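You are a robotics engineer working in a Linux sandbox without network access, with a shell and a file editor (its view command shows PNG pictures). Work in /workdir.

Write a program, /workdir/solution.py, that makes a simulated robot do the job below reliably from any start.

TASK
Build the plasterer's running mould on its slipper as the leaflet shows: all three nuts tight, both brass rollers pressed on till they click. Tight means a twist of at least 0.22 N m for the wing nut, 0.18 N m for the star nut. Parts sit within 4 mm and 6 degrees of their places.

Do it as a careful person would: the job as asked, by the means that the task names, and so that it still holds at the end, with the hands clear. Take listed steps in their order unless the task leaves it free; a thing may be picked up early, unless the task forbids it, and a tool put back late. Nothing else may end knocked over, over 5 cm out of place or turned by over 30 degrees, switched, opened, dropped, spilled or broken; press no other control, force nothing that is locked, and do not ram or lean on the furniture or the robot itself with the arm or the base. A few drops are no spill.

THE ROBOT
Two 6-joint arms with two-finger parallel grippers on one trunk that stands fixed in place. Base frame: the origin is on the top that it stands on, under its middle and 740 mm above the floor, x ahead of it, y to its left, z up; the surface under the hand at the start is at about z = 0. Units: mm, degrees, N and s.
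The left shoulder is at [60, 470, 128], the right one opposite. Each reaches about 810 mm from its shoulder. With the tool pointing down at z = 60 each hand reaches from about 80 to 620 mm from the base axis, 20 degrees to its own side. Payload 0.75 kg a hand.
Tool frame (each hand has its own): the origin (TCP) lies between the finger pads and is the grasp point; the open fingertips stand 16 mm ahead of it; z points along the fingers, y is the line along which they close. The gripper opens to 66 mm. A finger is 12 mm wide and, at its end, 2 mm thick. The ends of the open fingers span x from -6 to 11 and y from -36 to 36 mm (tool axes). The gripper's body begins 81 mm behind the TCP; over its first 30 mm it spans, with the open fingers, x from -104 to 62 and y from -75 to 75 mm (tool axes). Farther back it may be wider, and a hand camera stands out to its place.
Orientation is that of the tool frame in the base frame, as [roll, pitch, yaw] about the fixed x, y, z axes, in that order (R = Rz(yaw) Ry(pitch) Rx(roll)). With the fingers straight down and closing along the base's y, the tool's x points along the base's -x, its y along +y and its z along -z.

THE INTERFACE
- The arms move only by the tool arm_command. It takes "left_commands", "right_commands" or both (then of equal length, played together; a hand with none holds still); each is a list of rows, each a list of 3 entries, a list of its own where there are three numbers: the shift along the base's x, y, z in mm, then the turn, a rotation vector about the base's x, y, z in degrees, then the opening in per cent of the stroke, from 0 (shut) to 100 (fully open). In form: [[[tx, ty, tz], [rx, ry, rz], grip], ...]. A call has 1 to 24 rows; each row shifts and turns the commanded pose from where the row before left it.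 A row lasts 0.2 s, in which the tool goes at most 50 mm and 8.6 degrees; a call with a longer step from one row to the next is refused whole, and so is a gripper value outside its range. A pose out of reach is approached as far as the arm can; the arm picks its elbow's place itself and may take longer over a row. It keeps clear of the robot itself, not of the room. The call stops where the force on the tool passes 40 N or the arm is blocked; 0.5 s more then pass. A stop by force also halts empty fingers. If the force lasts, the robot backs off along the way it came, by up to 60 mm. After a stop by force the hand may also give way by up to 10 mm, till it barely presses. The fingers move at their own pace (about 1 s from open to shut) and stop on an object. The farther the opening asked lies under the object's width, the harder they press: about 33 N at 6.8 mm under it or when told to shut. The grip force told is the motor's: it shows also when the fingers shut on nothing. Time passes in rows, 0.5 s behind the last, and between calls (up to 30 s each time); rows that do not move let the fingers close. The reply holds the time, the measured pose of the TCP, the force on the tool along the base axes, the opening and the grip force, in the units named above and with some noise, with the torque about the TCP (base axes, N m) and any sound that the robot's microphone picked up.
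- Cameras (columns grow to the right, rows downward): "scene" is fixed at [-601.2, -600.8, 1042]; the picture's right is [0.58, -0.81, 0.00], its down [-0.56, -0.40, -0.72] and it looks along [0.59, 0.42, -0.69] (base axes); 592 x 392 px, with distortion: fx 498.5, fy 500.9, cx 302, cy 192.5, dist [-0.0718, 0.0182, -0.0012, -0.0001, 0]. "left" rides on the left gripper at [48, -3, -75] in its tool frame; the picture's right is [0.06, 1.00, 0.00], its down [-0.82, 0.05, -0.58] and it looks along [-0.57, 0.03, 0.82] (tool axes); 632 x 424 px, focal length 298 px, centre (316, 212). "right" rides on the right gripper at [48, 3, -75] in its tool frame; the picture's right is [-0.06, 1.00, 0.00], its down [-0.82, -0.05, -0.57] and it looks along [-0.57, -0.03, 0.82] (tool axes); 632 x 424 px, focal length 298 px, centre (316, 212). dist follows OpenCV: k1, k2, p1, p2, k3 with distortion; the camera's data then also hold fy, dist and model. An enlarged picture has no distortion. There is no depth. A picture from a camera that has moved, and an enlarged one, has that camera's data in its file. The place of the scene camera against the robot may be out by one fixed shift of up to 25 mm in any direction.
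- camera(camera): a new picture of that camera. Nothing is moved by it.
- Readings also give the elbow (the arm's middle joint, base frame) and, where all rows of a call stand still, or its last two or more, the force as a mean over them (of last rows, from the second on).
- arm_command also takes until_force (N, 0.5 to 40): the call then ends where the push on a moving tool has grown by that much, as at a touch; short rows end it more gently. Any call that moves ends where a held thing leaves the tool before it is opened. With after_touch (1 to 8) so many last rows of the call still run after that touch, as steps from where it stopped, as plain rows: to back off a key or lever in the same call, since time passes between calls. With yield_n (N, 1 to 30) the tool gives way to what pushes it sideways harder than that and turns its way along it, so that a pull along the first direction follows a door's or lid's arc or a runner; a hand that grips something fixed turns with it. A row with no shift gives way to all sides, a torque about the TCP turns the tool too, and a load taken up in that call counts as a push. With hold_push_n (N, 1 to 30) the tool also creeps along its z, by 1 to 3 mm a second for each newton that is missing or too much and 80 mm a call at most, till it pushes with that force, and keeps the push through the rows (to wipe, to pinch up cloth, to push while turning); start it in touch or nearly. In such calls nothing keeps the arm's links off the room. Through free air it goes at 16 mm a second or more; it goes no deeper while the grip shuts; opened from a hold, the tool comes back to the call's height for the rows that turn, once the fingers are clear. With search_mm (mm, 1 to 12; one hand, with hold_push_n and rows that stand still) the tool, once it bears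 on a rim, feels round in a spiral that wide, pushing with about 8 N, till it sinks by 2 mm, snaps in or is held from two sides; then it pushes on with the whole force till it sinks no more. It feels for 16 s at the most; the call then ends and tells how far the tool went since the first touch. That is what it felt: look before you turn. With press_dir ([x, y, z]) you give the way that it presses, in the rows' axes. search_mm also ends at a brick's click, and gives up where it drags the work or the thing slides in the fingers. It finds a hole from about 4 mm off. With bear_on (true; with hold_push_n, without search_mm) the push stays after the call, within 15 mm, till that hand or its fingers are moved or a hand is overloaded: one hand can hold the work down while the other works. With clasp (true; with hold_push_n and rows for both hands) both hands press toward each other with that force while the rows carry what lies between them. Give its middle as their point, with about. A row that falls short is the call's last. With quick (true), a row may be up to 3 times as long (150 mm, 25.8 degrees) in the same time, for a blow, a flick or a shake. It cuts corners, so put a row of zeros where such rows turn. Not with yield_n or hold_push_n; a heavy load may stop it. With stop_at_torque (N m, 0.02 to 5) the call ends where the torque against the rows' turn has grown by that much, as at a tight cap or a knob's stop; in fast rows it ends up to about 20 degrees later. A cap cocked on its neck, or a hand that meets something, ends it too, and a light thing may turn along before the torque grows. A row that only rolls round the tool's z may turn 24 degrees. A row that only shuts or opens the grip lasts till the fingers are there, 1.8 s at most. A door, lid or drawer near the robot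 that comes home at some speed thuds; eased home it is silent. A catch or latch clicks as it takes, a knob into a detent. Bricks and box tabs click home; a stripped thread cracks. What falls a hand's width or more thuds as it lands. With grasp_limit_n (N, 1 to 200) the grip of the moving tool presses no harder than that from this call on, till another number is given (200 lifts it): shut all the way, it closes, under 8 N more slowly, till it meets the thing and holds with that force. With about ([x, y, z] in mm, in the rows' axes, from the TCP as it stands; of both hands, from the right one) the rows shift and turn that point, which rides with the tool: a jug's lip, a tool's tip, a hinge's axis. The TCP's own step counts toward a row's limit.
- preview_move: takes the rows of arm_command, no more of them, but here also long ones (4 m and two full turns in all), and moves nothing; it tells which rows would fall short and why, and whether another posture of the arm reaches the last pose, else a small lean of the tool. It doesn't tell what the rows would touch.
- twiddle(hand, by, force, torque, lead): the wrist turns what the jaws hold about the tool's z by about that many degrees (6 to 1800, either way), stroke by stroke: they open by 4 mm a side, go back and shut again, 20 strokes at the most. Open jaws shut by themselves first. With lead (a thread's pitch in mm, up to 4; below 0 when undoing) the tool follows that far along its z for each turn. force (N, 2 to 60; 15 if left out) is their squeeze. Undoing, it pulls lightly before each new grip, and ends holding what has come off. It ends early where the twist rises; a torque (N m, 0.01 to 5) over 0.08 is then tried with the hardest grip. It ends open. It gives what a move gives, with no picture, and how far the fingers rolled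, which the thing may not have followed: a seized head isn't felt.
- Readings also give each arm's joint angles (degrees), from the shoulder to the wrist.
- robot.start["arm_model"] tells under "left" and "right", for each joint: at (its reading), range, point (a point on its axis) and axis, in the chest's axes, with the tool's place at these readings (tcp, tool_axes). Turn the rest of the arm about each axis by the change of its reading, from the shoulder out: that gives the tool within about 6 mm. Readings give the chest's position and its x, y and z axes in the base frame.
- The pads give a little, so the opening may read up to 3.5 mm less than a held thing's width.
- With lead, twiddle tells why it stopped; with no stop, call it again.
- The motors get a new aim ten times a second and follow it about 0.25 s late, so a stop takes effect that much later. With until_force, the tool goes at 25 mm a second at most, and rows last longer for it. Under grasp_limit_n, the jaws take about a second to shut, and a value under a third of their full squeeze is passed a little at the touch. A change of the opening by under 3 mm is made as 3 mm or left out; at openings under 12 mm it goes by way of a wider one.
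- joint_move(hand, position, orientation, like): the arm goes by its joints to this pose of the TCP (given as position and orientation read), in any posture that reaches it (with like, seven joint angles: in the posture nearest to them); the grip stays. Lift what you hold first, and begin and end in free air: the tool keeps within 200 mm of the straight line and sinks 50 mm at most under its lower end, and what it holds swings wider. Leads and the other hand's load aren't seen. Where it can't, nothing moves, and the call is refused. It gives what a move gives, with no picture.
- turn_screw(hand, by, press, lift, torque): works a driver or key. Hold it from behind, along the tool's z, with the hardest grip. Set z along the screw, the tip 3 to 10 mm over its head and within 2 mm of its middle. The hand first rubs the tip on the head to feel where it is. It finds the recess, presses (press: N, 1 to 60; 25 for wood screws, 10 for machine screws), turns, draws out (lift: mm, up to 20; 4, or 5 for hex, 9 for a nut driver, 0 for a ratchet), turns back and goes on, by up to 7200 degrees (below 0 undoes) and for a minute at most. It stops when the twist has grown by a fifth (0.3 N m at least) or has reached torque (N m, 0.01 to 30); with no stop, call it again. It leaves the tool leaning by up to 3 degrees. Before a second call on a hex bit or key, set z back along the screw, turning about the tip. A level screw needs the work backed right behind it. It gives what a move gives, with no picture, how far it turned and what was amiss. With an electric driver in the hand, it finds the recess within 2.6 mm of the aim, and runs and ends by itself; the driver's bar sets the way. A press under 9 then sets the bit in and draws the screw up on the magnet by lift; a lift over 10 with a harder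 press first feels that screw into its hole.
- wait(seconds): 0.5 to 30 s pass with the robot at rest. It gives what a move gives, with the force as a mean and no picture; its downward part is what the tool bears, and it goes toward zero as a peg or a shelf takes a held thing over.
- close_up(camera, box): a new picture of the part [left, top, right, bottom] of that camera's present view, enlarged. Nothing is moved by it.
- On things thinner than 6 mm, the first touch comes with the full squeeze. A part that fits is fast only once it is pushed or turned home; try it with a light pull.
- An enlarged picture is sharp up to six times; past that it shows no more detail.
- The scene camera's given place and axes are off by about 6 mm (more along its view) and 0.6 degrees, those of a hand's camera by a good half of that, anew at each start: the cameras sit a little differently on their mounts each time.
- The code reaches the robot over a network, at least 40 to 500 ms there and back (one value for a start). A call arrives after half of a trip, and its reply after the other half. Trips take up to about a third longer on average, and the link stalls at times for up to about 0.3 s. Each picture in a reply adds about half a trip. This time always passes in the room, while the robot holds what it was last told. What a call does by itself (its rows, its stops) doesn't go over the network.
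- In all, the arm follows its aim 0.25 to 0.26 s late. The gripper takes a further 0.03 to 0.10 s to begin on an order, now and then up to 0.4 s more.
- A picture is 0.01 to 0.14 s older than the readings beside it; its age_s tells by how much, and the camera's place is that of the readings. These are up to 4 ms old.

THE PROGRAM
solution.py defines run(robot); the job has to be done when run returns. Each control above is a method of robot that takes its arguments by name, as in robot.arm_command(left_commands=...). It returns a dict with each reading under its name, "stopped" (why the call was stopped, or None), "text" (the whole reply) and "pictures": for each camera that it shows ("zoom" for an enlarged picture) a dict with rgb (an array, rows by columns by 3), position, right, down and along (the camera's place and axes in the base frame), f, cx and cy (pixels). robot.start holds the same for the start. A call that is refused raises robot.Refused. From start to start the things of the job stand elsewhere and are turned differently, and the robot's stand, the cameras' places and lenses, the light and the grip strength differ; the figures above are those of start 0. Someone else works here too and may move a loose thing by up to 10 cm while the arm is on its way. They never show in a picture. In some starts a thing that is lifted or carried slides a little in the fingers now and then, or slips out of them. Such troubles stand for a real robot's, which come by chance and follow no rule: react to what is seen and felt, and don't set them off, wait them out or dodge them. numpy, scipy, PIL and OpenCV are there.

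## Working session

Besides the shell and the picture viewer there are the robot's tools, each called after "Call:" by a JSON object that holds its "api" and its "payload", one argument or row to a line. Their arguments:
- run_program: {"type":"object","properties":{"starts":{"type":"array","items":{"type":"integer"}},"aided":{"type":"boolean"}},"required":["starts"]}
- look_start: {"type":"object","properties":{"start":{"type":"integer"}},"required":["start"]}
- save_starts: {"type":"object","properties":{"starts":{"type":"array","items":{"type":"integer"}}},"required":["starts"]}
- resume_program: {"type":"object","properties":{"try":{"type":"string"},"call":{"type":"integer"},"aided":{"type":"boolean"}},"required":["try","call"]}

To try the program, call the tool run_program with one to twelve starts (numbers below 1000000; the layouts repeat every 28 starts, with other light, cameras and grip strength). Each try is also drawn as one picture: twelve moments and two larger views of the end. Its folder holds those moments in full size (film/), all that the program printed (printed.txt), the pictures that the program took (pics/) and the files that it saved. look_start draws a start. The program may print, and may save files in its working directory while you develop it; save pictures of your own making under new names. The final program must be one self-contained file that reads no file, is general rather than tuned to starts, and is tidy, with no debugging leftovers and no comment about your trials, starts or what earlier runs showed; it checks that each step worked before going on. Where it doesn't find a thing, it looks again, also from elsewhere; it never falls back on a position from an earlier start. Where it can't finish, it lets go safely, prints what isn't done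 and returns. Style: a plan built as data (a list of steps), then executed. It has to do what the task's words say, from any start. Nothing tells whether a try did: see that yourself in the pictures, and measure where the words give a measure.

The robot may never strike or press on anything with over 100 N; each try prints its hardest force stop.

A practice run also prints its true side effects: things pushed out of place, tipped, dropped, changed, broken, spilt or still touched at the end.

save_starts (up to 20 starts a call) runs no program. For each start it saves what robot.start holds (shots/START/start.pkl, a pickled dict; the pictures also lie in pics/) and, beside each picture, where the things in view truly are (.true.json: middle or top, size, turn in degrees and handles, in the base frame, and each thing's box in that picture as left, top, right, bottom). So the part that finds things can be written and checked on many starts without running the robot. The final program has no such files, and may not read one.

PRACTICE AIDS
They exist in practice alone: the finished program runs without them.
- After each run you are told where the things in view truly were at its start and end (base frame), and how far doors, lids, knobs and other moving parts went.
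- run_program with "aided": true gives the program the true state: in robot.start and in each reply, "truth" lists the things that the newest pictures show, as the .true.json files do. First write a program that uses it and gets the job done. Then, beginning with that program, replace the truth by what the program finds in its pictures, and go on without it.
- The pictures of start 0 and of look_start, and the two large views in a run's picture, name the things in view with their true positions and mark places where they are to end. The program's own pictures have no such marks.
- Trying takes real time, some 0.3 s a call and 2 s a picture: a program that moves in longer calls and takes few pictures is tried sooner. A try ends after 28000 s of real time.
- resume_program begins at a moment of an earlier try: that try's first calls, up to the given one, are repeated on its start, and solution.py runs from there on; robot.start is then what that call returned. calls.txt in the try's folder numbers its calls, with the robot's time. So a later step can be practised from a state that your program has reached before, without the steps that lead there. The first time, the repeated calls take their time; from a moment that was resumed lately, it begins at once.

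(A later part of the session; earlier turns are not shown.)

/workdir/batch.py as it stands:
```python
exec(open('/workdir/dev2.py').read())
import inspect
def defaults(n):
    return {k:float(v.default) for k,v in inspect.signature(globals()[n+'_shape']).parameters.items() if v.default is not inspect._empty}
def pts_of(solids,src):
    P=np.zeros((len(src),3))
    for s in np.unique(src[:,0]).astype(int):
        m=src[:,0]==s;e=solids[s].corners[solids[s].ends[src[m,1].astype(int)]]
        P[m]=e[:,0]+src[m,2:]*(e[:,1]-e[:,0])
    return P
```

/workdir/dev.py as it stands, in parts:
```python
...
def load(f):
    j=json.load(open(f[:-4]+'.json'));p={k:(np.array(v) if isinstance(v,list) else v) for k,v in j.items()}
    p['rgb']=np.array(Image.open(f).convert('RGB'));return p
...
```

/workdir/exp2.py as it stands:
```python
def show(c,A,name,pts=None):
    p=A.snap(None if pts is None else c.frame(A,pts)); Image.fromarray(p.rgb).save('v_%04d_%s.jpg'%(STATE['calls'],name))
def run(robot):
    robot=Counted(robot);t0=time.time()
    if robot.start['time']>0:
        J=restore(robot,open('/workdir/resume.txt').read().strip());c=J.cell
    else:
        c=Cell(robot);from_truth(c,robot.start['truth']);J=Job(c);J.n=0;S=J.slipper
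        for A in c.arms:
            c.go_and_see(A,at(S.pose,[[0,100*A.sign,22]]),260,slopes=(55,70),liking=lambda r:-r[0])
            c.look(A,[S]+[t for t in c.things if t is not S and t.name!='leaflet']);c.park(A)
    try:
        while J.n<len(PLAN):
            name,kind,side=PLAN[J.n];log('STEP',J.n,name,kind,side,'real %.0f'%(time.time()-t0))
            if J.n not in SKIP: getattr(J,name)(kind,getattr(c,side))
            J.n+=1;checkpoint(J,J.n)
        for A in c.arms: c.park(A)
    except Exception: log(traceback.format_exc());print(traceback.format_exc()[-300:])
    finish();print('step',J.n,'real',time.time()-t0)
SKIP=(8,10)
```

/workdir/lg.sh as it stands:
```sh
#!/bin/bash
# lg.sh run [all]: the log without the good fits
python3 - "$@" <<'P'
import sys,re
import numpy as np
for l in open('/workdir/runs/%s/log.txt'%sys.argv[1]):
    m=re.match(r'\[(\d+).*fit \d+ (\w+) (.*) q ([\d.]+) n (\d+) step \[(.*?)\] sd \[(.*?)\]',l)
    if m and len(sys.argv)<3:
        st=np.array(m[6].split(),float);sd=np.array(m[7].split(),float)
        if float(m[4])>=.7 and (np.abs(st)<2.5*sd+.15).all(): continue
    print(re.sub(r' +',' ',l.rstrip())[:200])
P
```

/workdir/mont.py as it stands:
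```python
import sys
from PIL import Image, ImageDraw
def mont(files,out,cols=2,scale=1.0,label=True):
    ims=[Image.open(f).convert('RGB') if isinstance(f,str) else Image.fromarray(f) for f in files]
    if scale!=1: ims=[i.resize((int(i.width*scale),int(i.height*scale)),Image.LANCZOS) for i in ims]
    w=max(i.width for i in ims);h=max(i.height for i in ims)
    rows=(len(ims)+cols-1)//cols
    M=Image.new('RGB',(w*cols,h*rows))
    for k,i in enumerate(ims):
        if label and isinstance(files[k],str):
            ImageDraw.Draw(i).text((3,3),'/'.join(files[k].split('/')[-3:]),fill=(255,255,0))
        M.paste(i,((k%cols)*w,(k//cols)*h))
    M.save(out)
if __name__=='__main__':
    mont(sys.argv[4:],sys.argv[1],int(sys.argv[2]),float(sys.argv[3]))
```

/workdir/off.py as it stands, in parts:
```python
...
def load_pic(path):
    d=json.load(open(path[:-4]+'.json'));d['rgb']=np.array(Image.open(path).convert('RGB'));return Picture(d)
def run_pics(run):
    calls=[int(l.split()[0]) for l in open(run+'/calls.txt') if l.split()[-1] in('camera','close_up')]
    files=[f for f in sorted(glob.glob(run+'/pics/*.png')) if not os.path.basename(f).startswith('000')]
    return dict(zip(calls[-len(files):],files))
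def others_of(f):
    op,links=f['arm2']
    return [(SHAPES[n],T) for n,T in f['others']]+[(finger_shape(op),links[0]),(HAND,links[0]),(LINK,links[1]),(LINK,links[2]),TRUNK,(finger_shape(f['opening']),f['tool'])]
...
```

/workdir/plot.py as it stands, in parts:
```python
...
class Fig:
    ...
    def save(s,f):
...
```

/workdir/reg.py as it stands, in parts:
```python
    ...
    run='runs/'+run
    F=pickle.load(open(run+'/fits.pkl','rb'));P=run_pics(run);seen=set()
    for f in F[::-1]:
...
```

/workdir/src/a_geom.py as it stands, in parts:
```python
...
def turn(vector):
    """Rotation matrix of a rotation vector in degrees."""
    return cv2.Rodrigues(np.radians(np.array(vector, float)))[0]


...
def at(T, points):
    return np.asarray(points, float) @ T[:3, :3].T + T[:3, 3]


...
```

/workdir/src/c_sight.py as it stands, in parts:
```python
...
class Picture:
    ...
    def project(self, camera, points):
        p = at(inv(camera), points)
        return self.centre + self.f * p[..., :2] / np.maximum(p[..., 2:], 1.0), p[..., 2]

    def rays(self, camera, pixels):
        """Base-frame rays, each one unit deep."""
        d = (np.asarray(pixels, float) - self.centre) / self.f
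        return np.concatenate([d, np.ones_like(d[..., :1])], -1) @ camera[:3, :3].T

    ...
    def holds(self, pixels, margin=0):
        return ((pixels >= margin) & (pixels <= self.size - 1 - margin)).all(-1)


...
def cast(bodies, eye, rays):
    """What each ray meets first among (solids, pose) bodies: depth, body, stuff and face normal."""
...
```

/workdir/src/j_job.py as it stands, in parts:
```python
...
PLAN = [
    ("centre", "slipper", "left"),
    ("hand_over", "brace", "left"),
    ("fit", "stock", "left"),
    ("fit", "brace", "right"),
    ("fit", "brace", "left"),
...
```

```bash
cd /workdir
./lg.sh 027_start1 | grep -v "lower\|aligned\|CHECKP" | cut -c1-170 | head -150
```

```text
[3 8s] fit 3 left hanger q 0.49 n 108 step [ 1.09 -3.16 -0.34 -0.03 0.01 -0.13] sd [1.33 1.21 0.9 0.12 0.17 0.33]
[7 21s] fit 7 right tray q 0.31 n 24 step [-0.46 -0.06 0.07 -0.01 0. -0.06] sd [1.27 1.05 1. 0.15 0.18 0.34]
[8 27s] STEP 0 centre slipper left real 35
[8 27s] centre [208. -4. 0. 0. 0. 0.] 0.010000000000000002
[28 55s] slipper [206.16 -4.43 -0. 0. -0. -0.6 ]
[28 55s] STEP 1 hand_over brace left real 73
[28 55s] shift right brace [-10, 76, 22] cost 3.0436235478596547 [ 0. 28.6 63.43 119.84 -119.84 14.71] 29.8
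[43 79s] in hand brace 15.0 [ 1.11 -0.06 1.07 -0.3 -1.53 0.08]
[56 101s] STEP 2 fit stock left real 147
[56 101s] move stock cost 2.5659077938062493 [ 18.41 0. 116.04 -0. -173. -0. ] 32
[69 123s] in hand stock 17.9 [ 0.07 0.01 1.47 0.04 -1.16 -0.33]
[89 151s] seated stock True [-0.03 0.03 -0.24 -0.08 -0.09 0.25]
[89 151s] STEP 3 fit brace right real 233
[89 151s] move brace cost 2.510561914537313 [ 0. 24.85 64.81 -123.66 123.66 7.56] 29.8
[102 172s] in hand brace 15.0 [ 0.92 0.07 -0.09 0.36 -0.68 -0.18]
[119 194s] seated brace True [ 0.58 -0.02 1.15 -0.03 0.12 -0.11]
[119 194s] STEP 4 fit brace left real 296
[119 194s] move brace cost 2.7054913685258972 [ 0. 23.52 64.95 -119.84 119.84 14.71] 29.8
[132 217s] in hand brace 15.0 [ 0.25 -0.02 0.8 0.14 -0.32 -0.39]
[150 238s] seated brace True [-0.01 -0.25 0.91 0.56 -0.03 0.79]
[150 238s] STEP 5 fit washer right real 356
[152 243s] preview right hand would fall short: row 4 (row 4: the arm would mee
[154 244s] move washer cost 3.6040813208013436 [ 6.72 2.44 15.31 27.13 -153.89 5.77] 35.5
[169 265s] in hand washer 21.8 [-0.96 -0. -0.37 0.17 2.7 -0.07]
[172 271s] fit 172 right stock q 0.49 n 29 step [-1.47 0.67 -1.15 0.06 -0.64 -0.06] sd [0.3 0.47 1.12 0.25 0.23 0.18]
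[172 271s] fit 172 right brace q 0.74 n 77 step [ 2.41 -0.15 -0.66 -0.04 0.21 -0.69] sd [0.4 0.49 1.11 0.31 0.3 0.51]
[173 271s] fit 173 right slipper q 0.94 n 178 step [ 1.07 -0.05 0.33 0.02 0.08 0.06] sd [0.24 0.4 1.08 0.23 0.22 0.12]
[173 271s] fit 173 right brace q 0.18 n 77 step [ 0.08 -0.2 -0.23 0.01 0.01 0.04] sd [0.4 0.5 1.12 0.31 0.3 0.51]
[175 275s] fit 175 right slipper q 0.96 n 218 step [1.9 0.44 2.49 0.12 0.21 0.05] sd [0.39 0.5 1.04 0.24 0.23 0.14]
[189 290s] seated washer True [ 0.38 0.13 1.38 0.01 -0.01 -0.08]
[189 290s] STEP 6 fit washer left real 436
[189 290s] shift right washer [42, 0, 146.5] cost 3.63185803356335 [ 8.11 -1.43 14.53 -12.91 -147.52 -3.7 ] 35.5
[203 310s] in hand washer 21.1 [ 0.05 0.06 0.49 0.03 0.88 -0.22]
[206 317s] fit 206 right brace q 0.53 n 17 step [ 0.06 -0.28 -0.24 0.19 -0. 0.03] sd [0.33 0.4 1. 0.22 0.2 0.21]
[207 317s] fit 207 right brace q 0.57 n 36 step [ 0.07 -0.25 -0.18 0.15 0.02 0.04] sd [0.3 0.39 0.98 0.22 0.19 0.2 ]
[209 321s] fit 209 right stock q 0.59 n 44 step [-0.01 0.08 -0.07 -0.03 0. -0.05] sd [0.25 0.29 0.7 0.12 0.12 0.15]
[215 329s] fit 215 right brace q 0.59 n 8 step [-0.08 0.05 0.02 -0.01 -0.06 0.03] sd [0.29 0.39 1. 0.22 0.2 0.2 ]
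[215 329s] fit 215 right brace q 0.51 n 9 step [-0.4 0.14 0.42 0.04 -0.09 0.1 ] sd [0.24 0.35 0.99 0.13 0.15 0.16]
[216 329s] move washer cost 2.606917062510199 [ 3.82 -0.67 15.99 -15.34 -175.34 -0.54] 35.5
[221 347s] fit 221 left washer q 0.56 n 72 step [-2.14 0.58 3.99 -0.03 -0.11 0.02] sd [0.86 0.3 2.24 0.14 0.17 1.33]
[221 347s] fit 221 left washer q 0.59 n 71 step [-2.12 0.61 3.73 0.02 -0.04 -0.2 ] sd [3.12 3.01 2.26 0.33 0.34 4.22]
[222 347s] fit 222 left washer q 0.75 n 179 step [-2.45 0.57 5.44 -0.03 -0.09 -0. ] sd [0.86 0.3 2.24 0.14 0.17 1.33]
[225 351s] fit 225 left washer q 0.63 n 172 step [-0.44 0.25 1.4 0.01 0.02 -0.01] sd [0.84 0.31 1.88 0.15 0.17 1.14]
[231 358s] fit 231 left washer q 0.49 n 70 step [-1.33 0.21 2.91 -0.23 -1.69 -0.03] sd [1.45 0.67 2.12 1.57 2.97 2. ]
[231 358s] fit 231 left washer q 0.48 n 70 step [-1.33 0.19 2.92 -0.26 -1.73 0.32] sd [2.47 2.11 2.92 5.24 5.81 5.39]
[232 358s] fit 232 left washer q 0.51 n 138 step [-1.57 0.26 3.43 -0.07 -1.01 0.07] sd [1.45 0.67 2.12 1.57 2.97 2. ]
[232 358s] fit 232 left washer q 0.51 n 139 step [-1.64 0.27 3.55 0.03 -0.83 -0.01] sd [2.47 2.11 2.92 5.24 5.81 5.39]
[232 358s] in hand washer 21.1 [ 0.05 -0. 1.24 -0. -0.04 0. ]
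[238 367s] fit 238 left washer q 0.69 n 137 step [-1.99 0.31 3.51 0.91 -0.85 0.62] sd [2.2 2.01 2.77 5.05 5.1 5.19]
[249 380s] seated washer True [-0.15 0.27 1.83 0.3 -0.21 0.06]
[249 380s] STEP 7 fit wing nut right real 575
[251 388s] preview right hand would fall short: row 4 (row 4: the arm would mee
[251 388s] move wing nut cost 3.4990355911240028 [ 6.55 0. 24.79 -0. -160. -0. ] 55
[260 403s] fit 260 right wing nut q 0.66 n 194 step [ 0.06 -0.15 0.59 0.03 0.01 -0.01] sd [0.32 0.3 1.32 0.22 0.2 0.2 ]
[266 409s] in hand wing nut 40.6 [-0.75 -0.12 0.78 -0.55 0.38 -0.51]
[282 429s] seated wing nut True [-0.03 0.15 0.73 0.05 0.21 0.14]
[282 429s] STEP 8 tighten wing nut right real 657
[282 429s] STEP 9 fit wing nut left real 657
[282 429s] shift right wing nut [42, 0, 146.5] cost 4.431070534234319 [ 2.82 7.74 16.13 87.1 -124.4 24.98] 29
[296 462s] in hand wing nut 15.0 [ 0.01 -0.08 0.6 -0.47 0.54 0.73]
[299 469s] fit 299 right brace q 0.50 n 9 step [ 0.07 -0.12 -0.49 0.03 0.07 -0.01] sd [0.28 0.31 1.02 0.16 0.16 0.16]
[300 469s] fit 300 right brace q 0.67 n 19 step [ 0.07 -0.07 -0.43 -0.03 0.09 -0.02] sd [0.23 0.28 0.97 0.16 0.15 0.15]
[311 483s] move wing nut cost 2.703937967524987 [ 0. 3.87 17.59 125.24 -125.24 4.37] 29
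[316 499s] fit 316 left stock q 0.61 n 46 step [ 0.02 0.05 -1.02 -0.04 0.03 -0.06] sd [0.31 0.31 0.77 0.19 0.19 0.15]
[329 511s] fit 329 left wing nut q 0.69 n 202 step [ 0.01 -0.64 1.13 -0.28 0.1 -0.11] sd [0.22 0.69 1.23 0.66 0.47 0.21]
[329 511s] in hand wing nut 14.1 [ 0.2 0.04 0.97 -0.09 -2.55 0.03]
[332 518s] fit 332 left washer q 0.85 n 60 step [-0.77 -0.72 6.18 0.02 0. -0.02] sd [0.59 0.54 2.41 0.24 0.26 0.51]
[333 518s] fit 333 left wing nut q 0.62 n 183 step [ 0.04 -0.25 0.49 -0.09 0.02 -0.02] sd [0.16 0.58 1.08 0.38 0.26 0.13]
[333 518s] fit 333 left wing nut q 0.64 n 150 step [-0.1 -0.8 1.24 -0.68 0.2 0.62] sd [2.01 2.08 2.27 5.01 5.01 5. ]
[335 521s] fit 335 left wing nut q 0.67 n 172 step [ 0.03 -0.22 0.41 -0.05 0.03 0.02] sd [0.15 0.56 1.05 0.33 0.23 0.11]
[342 529s] seated wing nut True [-0.19 -0.11 1.38 0.25 -0.04 0.12]
[342 529s] STEP 10 tighten wing nut left real 819
[342 529s] STEP 11 fit template left real 819
[342 529s] move template cost 3.2333127346636727 [ -36.9 -10.75 146.43 -0. -166. -0. ] 16.5
[356 544s] in hand template 1.9 [0.11 0.06 0.55 0. 0.33 0.19]
[359 558s] fit 359 left stock q 0.51 n 36 step [-0.02 0.27 -0.04 -0.09 0.02 -0.03] sd [0.31 0.3 0.82 0.17 0.18 0.13]
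[360 558s] fit 360 left stock q 0.64 n 67 step [-0.09 0.26 0.07 -0.07 -0.03 -0.06] sd [0.28 0.28 0.77 0.17 0.16 0.11]
[360 558s] fit 360 left brace q 0.63 n 11 step [ 0.41 0.1 -0.67 0.03 -0.02 0.05] sd [0.47 0.27 1.04 0.14 0.14 0.14]
[362 562s] fit 362 left template q 0.48 n 84 step [-0.4 -0.31 0.17 0.18 0.12 0.13] sd [0.53 0.15 0.75 0.08 0.19 0.08]
[374 576s] seated template True [ 0.04 0.46 0.85 0.33 0.1 -0.08]
[374 576s] STEP 12 fit star nut left real 908
[376 579s] move star nut cost 2.909272622662814 [ 6.55 0. 31.29 -0. -160. -0. ] 45
[390 596s] in hand star nut 32.6 [-0.25 -0.02 -0.54 0.16 1.1 0.06]
[393 602s] fit 393 left stock q 0.57 n 113 step [ 0.08 -0.09 0.72 0.22 0.01 -0.03] sd [0.23 0.25 0.83 0.15 0.18 0.12]
[393 602s] fit 393 left star nut q 0.58 n 104 step [-0.04 0.06 0.48 0.1 -0.01 -0.03] sd [0.34 0.4 1.65 0.84 0.55 0.23]
[393 602s] fit 393 left star nut q 0.62 n 115 step [-0.71 -0.95 0.63 -2.51 1.51 -1.29] sd [2.03 2.04 2.59 5.07 5.03 5.01]
[394 602s] fit 394 left star nut q 0.63 n 211 step [ 0.18 -0.21 0.38 -0.25 -0.61 -0.12] sd [0.65 0.89 1.89 2.16 1.5 0.77]
[394 602s] fit 394 left star nut q 0.62 n 210 step [ 0.09 0.36 0.4 1.19 -0.46 0.32] sd [2.1 2.19 2.75 5.45 5.22 5.06]
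[407 620s] seated star nut True [-0.04 0.1 -0.19 -0.1 -0.11 0.56]
[407 620s] STEP 13 tighten star nut left real 985
[414 633s] window -166 166
[425 647s] stroke 0 grip 32.6 q6 -139 nut [ 12.05 0.2 155.02] S [205.46 -3.7 -0.58]
[426 653s] arm_command {'stop_at_torque': 0.12} stopped: None
[427 654s] arm_command {'stop_at_torque': 0.12} stopped: None
[434 664s] stroke 1 grip 32.6 q6 -134 nut [ 12.09 0.19 153.97] S [205.47 -3.68 -0.65]
[435 670s] arm_command {'stop_at_torque': 0.12} stopped: None
[436 671s] arm_command {'stop_at_torque': 0.12} stopped: None
[443 682s] stroke 2 grip 32.6 q6 -135 nut [ 12.15 0.16 152.96] S [205.64 -3.66 -0.65]
[444 688s] arm_command {'stop_at_torque': 0.12} stopped: None
[445 689s] arm_command {'stop_at_torque': 0.12} stopped: None
[453 701s] stroke 3 grip 32.6 q6 -134 nut [ 12.17 0.18 151.95] S [205.53 -3.66 -0.69]
[454 706s] arm_command {'stop_at_torque': 0.12} stopped: None
[455 707s] arm_command {'stop_at_torque': 0.12} stopped: None
[461 716s] stroke 4 grip 32.6 q6 -134 nut [ 12.15 0.21 150.95] S [205.34 -3.56 -0.71]
[462 722s] arm_command {'stop_at_torque': 0.12} stopped: None
[463 723s] arm_command {'stop_at_torque': 0.12} stopped: None
[469 732s] stroke 5 grip 32.6 q6 -135 nut [ 12.15 0.22 149.98] S [205.2 -3.53 -0.7 ]
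[470 738s] arm_command {'stop_at_torque': 0.12} stopped: None
[471 739s] arm_command {'stop_at_torque': 0.12} stopped: None
[478 749s] stroke 6 grip 32.6 q6 -135 nut [ 12.16 0.23 149.02] S [205.38 -3.57 -0.69]
[479 754s] arm_command {'stop_at_torque': 0.12} stopped: None
[480 756s] arm_command {'stop_at_torque': 0.12} stopped: None
[486 765s] stroke 7 grip 32.6 q6 -134 nut [ 12.18 0.26 148.13] S [205.37 -3.3 -0.74]
[487 769s] arm_command {'stop_at_torque': 0.12} stopped: stopped in row 12 (left hand): the torque grew by the amount asked; the commanded pose is now the measured one
[491 773s] q6 -7 twist 0.12 32.6
[493 775s] q6 -4 twist 0.15 32.6
[495 778s] q6 0 twist 0.24 32.6
[497 780s] q6 4 twist 0.26 32.6
[499 782s] q6 8 twist 0.33 32.6
[501 784s] q6 11 twist 0.38 32.6
[503 786s] q6 15 twist 0.38 32.6
[505 788s] q6 19 twist 0.34 32.6
[507 790s] q6 25 twist 0.14 31.4
[509 792s] q6 29 twist 0.08 30.4
[511 795s] q6 33 twist 0.15 29.8
[513 797s] q6 36 twist 0.20 29.1
[515 799s] q6 40 twist 0.20 28.5
[517 801s] q6 44 twist 0.31 28.5
[519 803s] q6 48 twist 0.39 28.5
[521 806s] q6 51 twist 0.44 28.5
[526 812s] fit 526 left star nut q 0.67 n 95 step [ 1.6 0.23 -0.13 0.02 0.01 -23.96] sd [ 3.19 3.06 2.3 0.4 0.39 15.53]
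[527 812s] tight star nut 0.44 [ 12.1 0.16 148.41]
[527 812s] STEP 14 fit roller left real 1461
[527 812s] move roller cost 3.8244049052070554 [ 7.74 2.82 18.13 25.75 -146.06 7.39] 38
[542 838s] in hand roller 23.0 [-0.62 -0.07 -0.24 -0.06 -0.11 -0.11]
[556 852s] seated roller True [ 0.15 0.41 -1.02 -0.18 0.05 -0.04]
[556 852s] STEP 15 press roller left real 1522
[556 852s] press (np.float64(inf), 0)
[565 865s] force 8 [-1.1, 0.0, 14.7] [-50.14 115.31 41.62] ['stopped', 'text', 'time', 'chest position', 'chest axes', 'truth', 'pictures']
[567 867s] arm_command {} stopped: None heard: snap
[567 867s] force 12 [0.1, -3.1, 16.5] [-50.41 114.91 40.92] ['stopped', 'text', 'time', 'chest position', 'chest axes', 'truth', 'pictures']
[569 869s] force 16 [0.2, -2.7, 23.8] [-50.41 114.91 40.92] ['stopped', 'text', 'time', 'chest position', 'chest axes', 'truth', 'pictures']
[571 872s] force 20 [0.3, -1.1, 28.8] [-50.38 114.93 40.89] ['stopped', 'text', 'time', 'chest position', 'chest axes', 'truth', 'pictures']
[573 874s] force 25 [0.2, -1.3, 34.0] [-50.48 114.94 40.89] ['stopped', 'text', 'time', 'chest position', 'chest axes', 'truth', 'pictures']
[575 876s] force 30 [-0.5, -1.0, 39.5] [-50.44 114.96 40.87] ['stopped', 'text', 'time', 'chest position', 'chest axes', 'truth', 'pictures']
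[578 878s] pressed [-50.1 115.1 23.31 -0.03 0. -0.06]
[578 878s] STEP 16 fit roller right real 1569
[578 878s] Traceback (most recent call last):
 File "solution.py", line 1678, in run
 if J.n not in SKIP: getattr(J,name)(kind,getattr(c,side))
```

View /workdir/runs/027_start1/film.png

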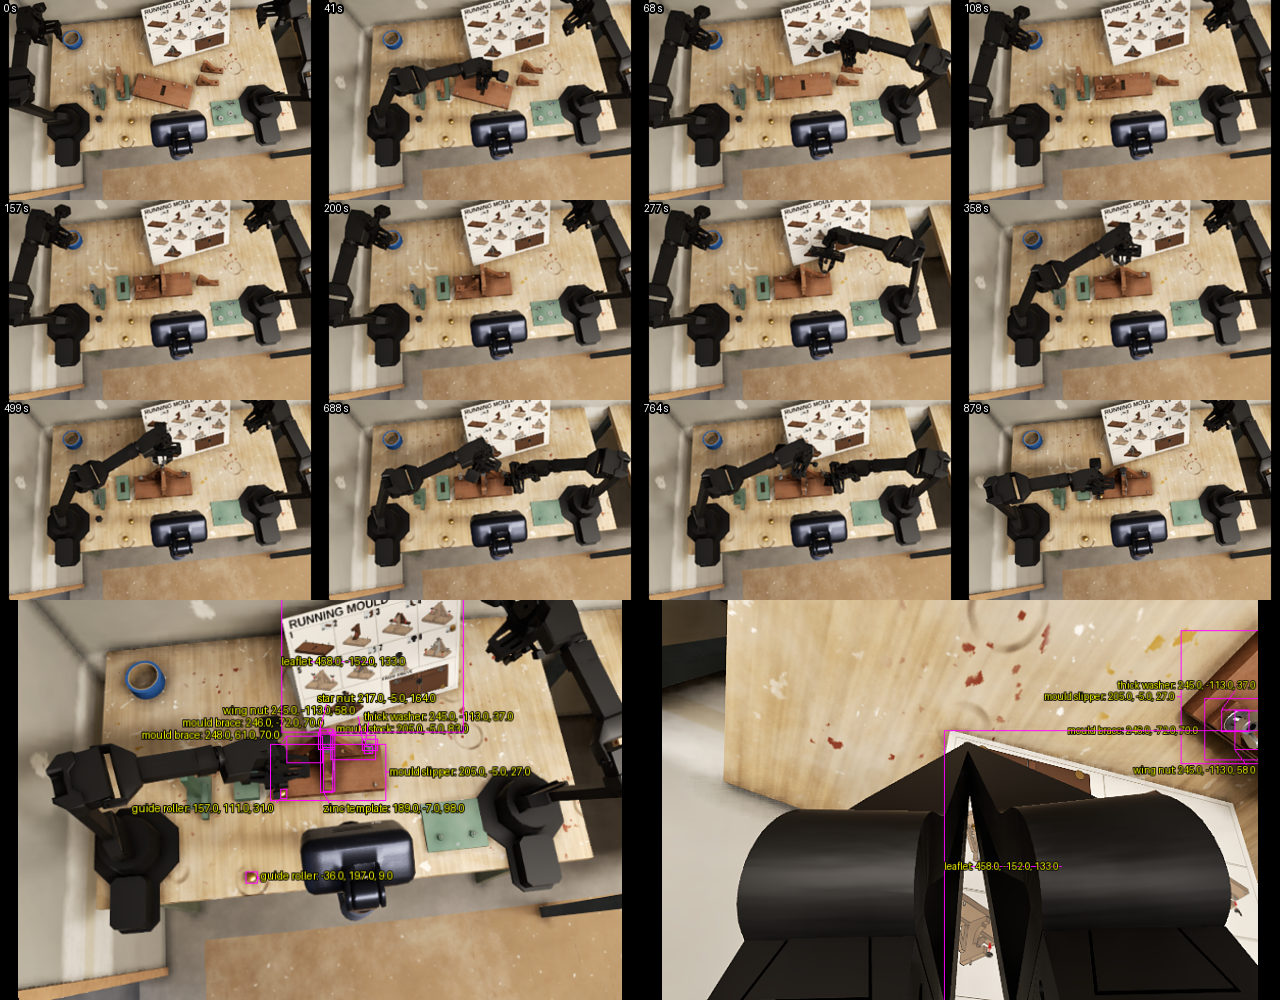

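```bash
cd /workdir && r=runs/027_start1/ov; python3 mont.py v/a.png 3 0.62 $r/0222_left.jpg $r/0225_left.jpg $r/0232_left.jpg $r/0173_right.jpg $r/0333_left.jpg $r/0362_left.jpg; ./lg.sh 027_start9 | tail -22 | cut -c1-170
```

```text
[173 262s] in hand washer 20.4 [-0.43 0.05 0.28 0.11 0.47 -0.12]
[185 278s] aligned [ 0.1 0.37 21.82 0.07 -0.09 0.07]
[186 279s] lower [ 0.4 -0.22 14.93 0.08 0.11 0.04]
[187 280s] lower [ 0.31 -0.11 11.04 0.08 0.11 0.02]
[188 281s] lower [ 0.49 -0.06 5.24 0.1 0.01 0.01]
[189 282s] lower [-0.21 0.23 0.14 0.19 0.3 -0.06]
[193 286s] seated washer True [ 0.31 -0.34 0.26 0.15 0.2 -0.04]
[193 286s] CHECKPOINT 6
[193 286s] STEP 6 fit washer left real 439
[195 293s] preview right hand would fall short: row 4 (row 4: the arm would mee
[197 294s] preview right hand would fall short: row 4 (row 4: the arm would mee
[197 294s] Traceback (most recent call last):
 File "solution.py", line 1678, in run
 if J.n not in SKIP: getattr(J,name)(kind,getattr(c,side))
 ~~~~~~~~~~~~~~~^^^^^^^^^^^^^^^^^^^^^^
 File "solution.py", line 1440, in fit
 thing = self.shift(arm, self.loose(kind), self.goals(kind, arm))
 File "solution.py", line 1382, in shift
 raise Trouble("neither hand can get at the %s" % things[0].name)
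devmod.Trouble: neither hand can get at the washer

[197 294s] {'in_arm_command': 344, 'in_camera': 51, 'in_close_up': 10, 'in_preview_move': 3} cpu 57
```

View /workdir/v/a.png

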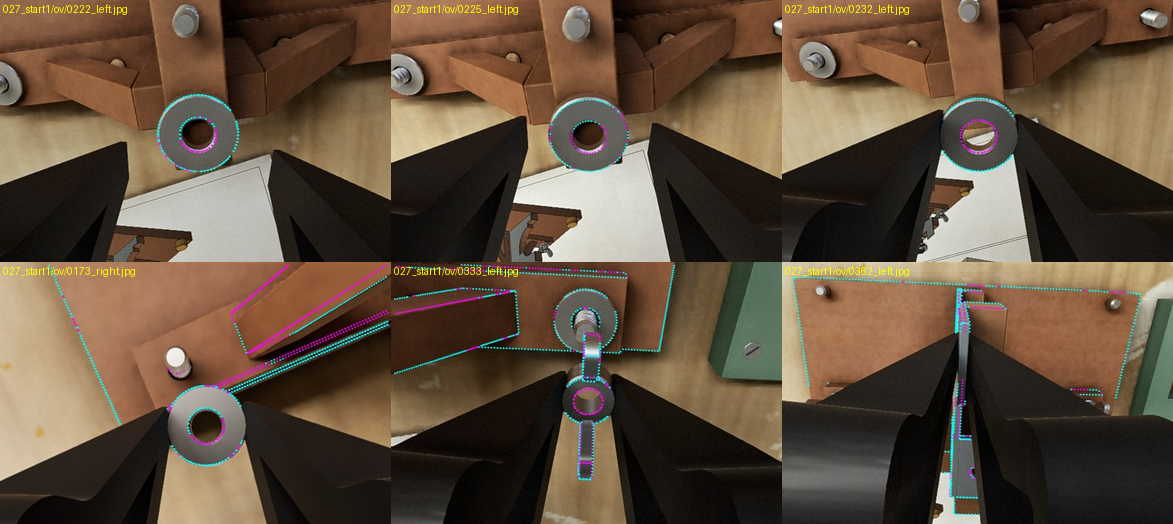

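```bash
cd /workdir && cat reg.py; cat > t6.py <<'P'
exec(open('off.py').read())
ims=[]
for run in sys.argv[1:]:
    run='runs/'+run;P=run_pics(run);F=pickle.load(open(run+'/fits.pkl','rb'));done=set()
    for f in F:
        if f['kind'] in('slipper','stock') and f['pic'] in P and f['pic'] not in done and f['q']>.7:
            pic=load_pic(P[f['pic']])
            for p in ([(42,107,53),(42,-107,53),(-50,115,34.5),(-50,-115,34.5)] if f['kind']=='slipper' else [(12,0,140)]):
                w=at(f['T'],p);px,d=pic.project(f['cam'],w);sc=pic.f/d
                if pic.holds(px,30) and sc>3.2 and d>0 and cast(others_of(f),f['cam'][:3,3],pic.rays(f['cam'],px[None]))[0][0]>d-1:
                    k=10/sc;M=np.array([[k,0,65-k*px[0]],[0,k,65-k*px[1]]]);im=cv2.warpAffine(pic.rgb,M,(130,130),flags=cv2.INTER_CUBIC)
                    for r,dz in((2.7,0),(4,-1.3)):
                      for a in range(0,360,30):
                        q=pic.project(f['cam'],at(f['T'],np.array(p)+turn(Z*a)@X*r+Z*dz))[0];cv2.circle(im,tuple(int(v) for v in 8*(M@np.r_[q,1])),6,(0,255,255),-1,cv2.LINE_AA,3)
                    cv2.putText(im,str(f['pic']),(2,12),0,.4,(255,255,0));ims.append(im);done.add(f['pic'])
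ims=ims[::max(1,len(ims)//36)][:36];ims+=[0*ims[0]]*(36-len(ims))
Image.fromarray(np.vstack([np.hstack(ims[i:i+9]) for i in range(0,36,9)])).save('v/a.png')
P
python3 t6.py 027_start1 027_start9
```

```text
exec(open('off.py').read())
import collections,time
Q=collections.defaultdict(list);t0=time.time()
for run in sys.argv[1:]:
    run='runs/'+run
    F=pickle.load(open(run+'/fits.pkl','rb'));P=run_pics(run);seen=set()
    for f in F[::-1]:
        if f['pic'] not in P or f['kind']=='fingers' or (f['pic'],f['kind'],tuple((f['T'][:2,3]/20).round())) in seen: continue
        seen.add((f['pic'],f['kind'],tuple((f['T'][:2,3]/20).round())))
        pic=load_pic(P[f['pic']]);sp=np.diag(np.square([1,1,.7,.3,.3,.5]));o=others_of(f)
        m=match(pic,f['cam'],(SHAPES[f['kind']],f['T']),o,sp,rng)
        if m is None or m.count<15: continue
        b=match(pic,f['cam'],(SHAPES[f['kind']],f['T']@nudge(np.array([9,-8,0,0,0,0.]))),o,sp,rng)
        Q[f['kind']].append((m.quality,norm(m.step[:3]),0 if b is None or b.count<15 else b.quality))
for k,v in Q.items():
    v=np.array(v);print('%-9s n %d q mean %.2f low'%(k,len(v),v[:,0].mean()),np.sort(v[:,0])[:6],'step %.2f'%v[:,1].mean(),'false mean %.2f'%v[:,2].mean(),np.sort(v[:,2])[-4:])
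print(time.time()-t0)
```

View /workdir/v/a.png

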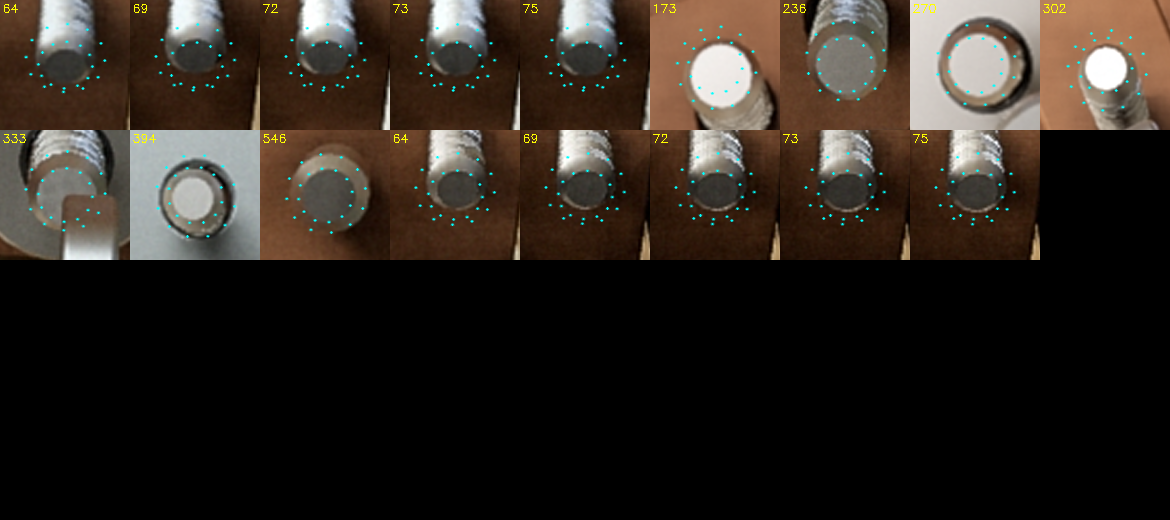

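```bash
cd /workdir && r=runs/027_start1/ov; ls $r | awk -F_ '$1>=345' | tr '\n' ' '; python3 mont.py v/a.png 3 0.62 $r/0381_left.jpg $r/0394_left.jpg $r/0526_left.jpg $r/0534_left.jpg $r/0578_left.jpg $r/0374_left.jpg
```

```text
0346_left.jpg 0347_left.jpg 0350_left.jpg 0355_left.jpg 0356_left.jpg 0359_left.jpg 0360_left.jpg 0362_left.jpg 0373_left.jpg 0374_left.jpg 0380_left.jpg 0381_left.jpg 0384_left.jpg 0389_left.jpg 0390_left.jpg 0393_left.jpg 0394_left.jpg 0396_left.jpg 0406_left.jpg 0407_left.jpg 0411_right.jpg 0418_left.jpg 0419_left.jpg 0431_left.jpg 0440_left.jpg 0449_left.jpg 0459_left.jpg 0467_left.jpg 0475_left.jpg 0484_left.jpg 0526_left.jpg 0527_left.jpg 0532_left.jpg 0533_left.jpg 0536_left.jpg 0541_left.jpg 0542_left.jpg 0545_left.jpg 0546_left.jpg 0548_left.jpg 0555_left.jpg 0556_left.jpg 0560_left.jpg 0577_left.jpg 0578_left.jpg Traceback (most recent call last):
  File "/workdir/mont.py", line 15, in <module>
    mont(sys.argv[4:],sys.argv[1],int(sys.argv[2]),float(sys.argv[3]))
    ~~~~^^^^^^^^^^^^^^^^^^^^^^^^^^^^^^^^^^^^^^^^^^^^^^^^^^^^^^^^^^^^^^
  File "/workdir/mont.py", line 4, in mont
    ims=[Image.open(f).convert('RGB') if isinstance(f,str) else Image.fromarray(f) for f in files]
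         ~~~~~~~~~~^^^
    fp = builtins.open(filename, "rb")
FileNotFoundError: [Errno 2] No such file or directory: 'runs/027_start1/ov/0534_left.jpg'
```

```bash
cd /workdir && r=runs/027_start1/ov; python3 mont.py v/a.png 3 0.62 $r/0381_left.jpg $r/0394_left.jpg $r/0527_left.jpg $r/0533_left.jpg $r/0578_left.jpg $r/0374_left.jpg; cat shapefit.py | head -50
```

```text
exec(open('/workdir/batch.py').read())
V=pickle.load(open('v1.pkl','rb'))+pickle.load(open('v2.pkl','rb'))
for v in V: v['pic']=Picture(v['p'])
kinds='slipper stock template brace washer wing star roller tray socket hanger'.split()
par={k:defaults(k) for k in kinds};p0={k:dict(v) for k,v in par.items()}
FIX={('slipper','L'),('slipper','W'),('slipper','sh'),('stock','L'),('stock','td'),('stock','tx'),('brace','L'),('brace','H'),('washer','h'),('star','dome'),('template','z0')}
pk=[(k,n) for k in kinds for n in par[k] if (k,n) not in FIX];pi={a:i for i,a in enumerate(pk)}
obj={};obj0={};oi={};N=len(pk)
for s in set(v['s'] for v in V):
    names,b=truth_bodies(json.load(open(f'shots/{s}/pics/000_scene.true.json'))['things']);obj[s]=[[n,x[1]] for n,x in zip(names,b)];obj0[s]=[x[1] for x in b]
    for j,n in enumerate(names):
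        key=(n,) if n in('stock','template','tray','socket','hanger') else (s,j)
        if key not in oi: oi[key]=N;N+=3
        obj[s][j].append(oi[key])
D=[0,1,5]
for it,reach in enumerate((5,5,4,4,3,3,3)):
    sh={k:globals()[k+'_shape'](**par[k]) for k in kinds};sh2={(k,n):globals()[k+'_shape'](**{**par[k],n:par[k][n]+.01}) for k,n in pk}
    H=np.zeros((N,N));g=np.zeros(N);back=[];qs=[]
    for v in V:
        pic=v['pic'];cam=v['cam'];b=[(sh[n],T) for n,T,_ in obj[v['s']]];zf=max(1,pic.f/700)**.7
        F=[] if v['side']=='scene' else fingers(cam@inv(v['M']),66.1)
        o=Outline(pic,cam,b+F,range(len(b)))
        if len(o.points)<30: back.append(None);continue
        off,w=find_edges(pic,o,int(reach*zf));E=edge_rows(pic,cam,o.points,o.across);J=np.zeros((len(off),N));Jc=-E@twists(cam)
        for j,(n,T,i) in enumerate(obj[v['s']]):
            m=o.body==j
            if not m.any(): continue
            J[m,i:i+3]=(E[m]@twists(T))[:,D];P0=pts_of(sh[n],o.source[m]);El=E[m,:3]@T[:3,:3]
            for q in par[n]:
                if (n,q) in pi and len(sh2[n,q])==len(sh[n]): J[m,pi[n,q]]=((pts_of(sh2[n,q],o.source[m])-P0)*El).sum(1)/.01
        sc=reach*zf/3.5;ww=w/(1+(off/sc)**2)**2/sc**2;v['q']=((w>.25)&(abs(off)<1.0*zf)).mean();qs.append(v['q'])
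        Pi=np.diag([1/15**2]*3+[1/(.6 if v['side']=='scene' else 4)**2]*3)
        A=Jc.T@(Jc*ww[:,None])+Pi;Bm=Jc.T@(J*ww[:,None]);gc=Jc.T@(ww*off)+Pi@step_of(inv(cam)@pic.told);Ai=np.linalg.inv(A)
        H+=J.T@(J*ww[:,None])-Bm.T@Ai@Bm;g+=J.T@(ww*off)-Bm.T@Ai@gc;back.append((Ai,Bm,gc))
    for (k,n),i in pi.items(): H[i,i]+=1/1.5**2;g[i]+=(p0[k][n]-par[k][n])/1.5**2*.2
    seen=set()
    for s in obj:
        for (n,T,i),T0 in zip(obj[s],obj0[s]):
            if i in seen: continue
            seen.add(i);w=1/np.array([.01,.01,.01] if n=='stock' else [3,3,.01] if n in('tray',) else [.01]*3 if n in('socket','hanger','template') else [.4,.4,.4])**2
            H[i:i+3,i:i+3]+=np.diag(w);g[i:i+3]+=w*step_of(inv(T)@T0)[D]
    d=np.linalg.solve(H,g);sd=np.sqrt(np.diag(np.linalg.inv(H)))
    for (k,n),i in pi.items(): par[k][n]+=np.clip(d[i]*1.3,-2,2)
    for s in obj:
        for e in obj[s]: st=np.zeros(6);st[D]=d[e[2]:e[2]+3];e[1]=e[1]@nudge(st)
    for v,bk in zip(V,back):
        if bk: v['cam']=v['cam']@nudge(bk[0]@(bk[2]-bk[1]@d))
    print(it,np.mean(qs).round(3),np.sort(qs)[:6].round(2),flush=True)
for k in kinds: print(k,', '.join(f"{n}={x:.2f}"+(f"(±{sd[pi[k,n]]:.1f})" if (k,n) in pi and sd[pi[k,n]]>.15 else '') for n,x in par[k].items()))
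print([ (n,step_of(T).round(1)) for n,T,_ in obj[2] if n=='tray'])
```

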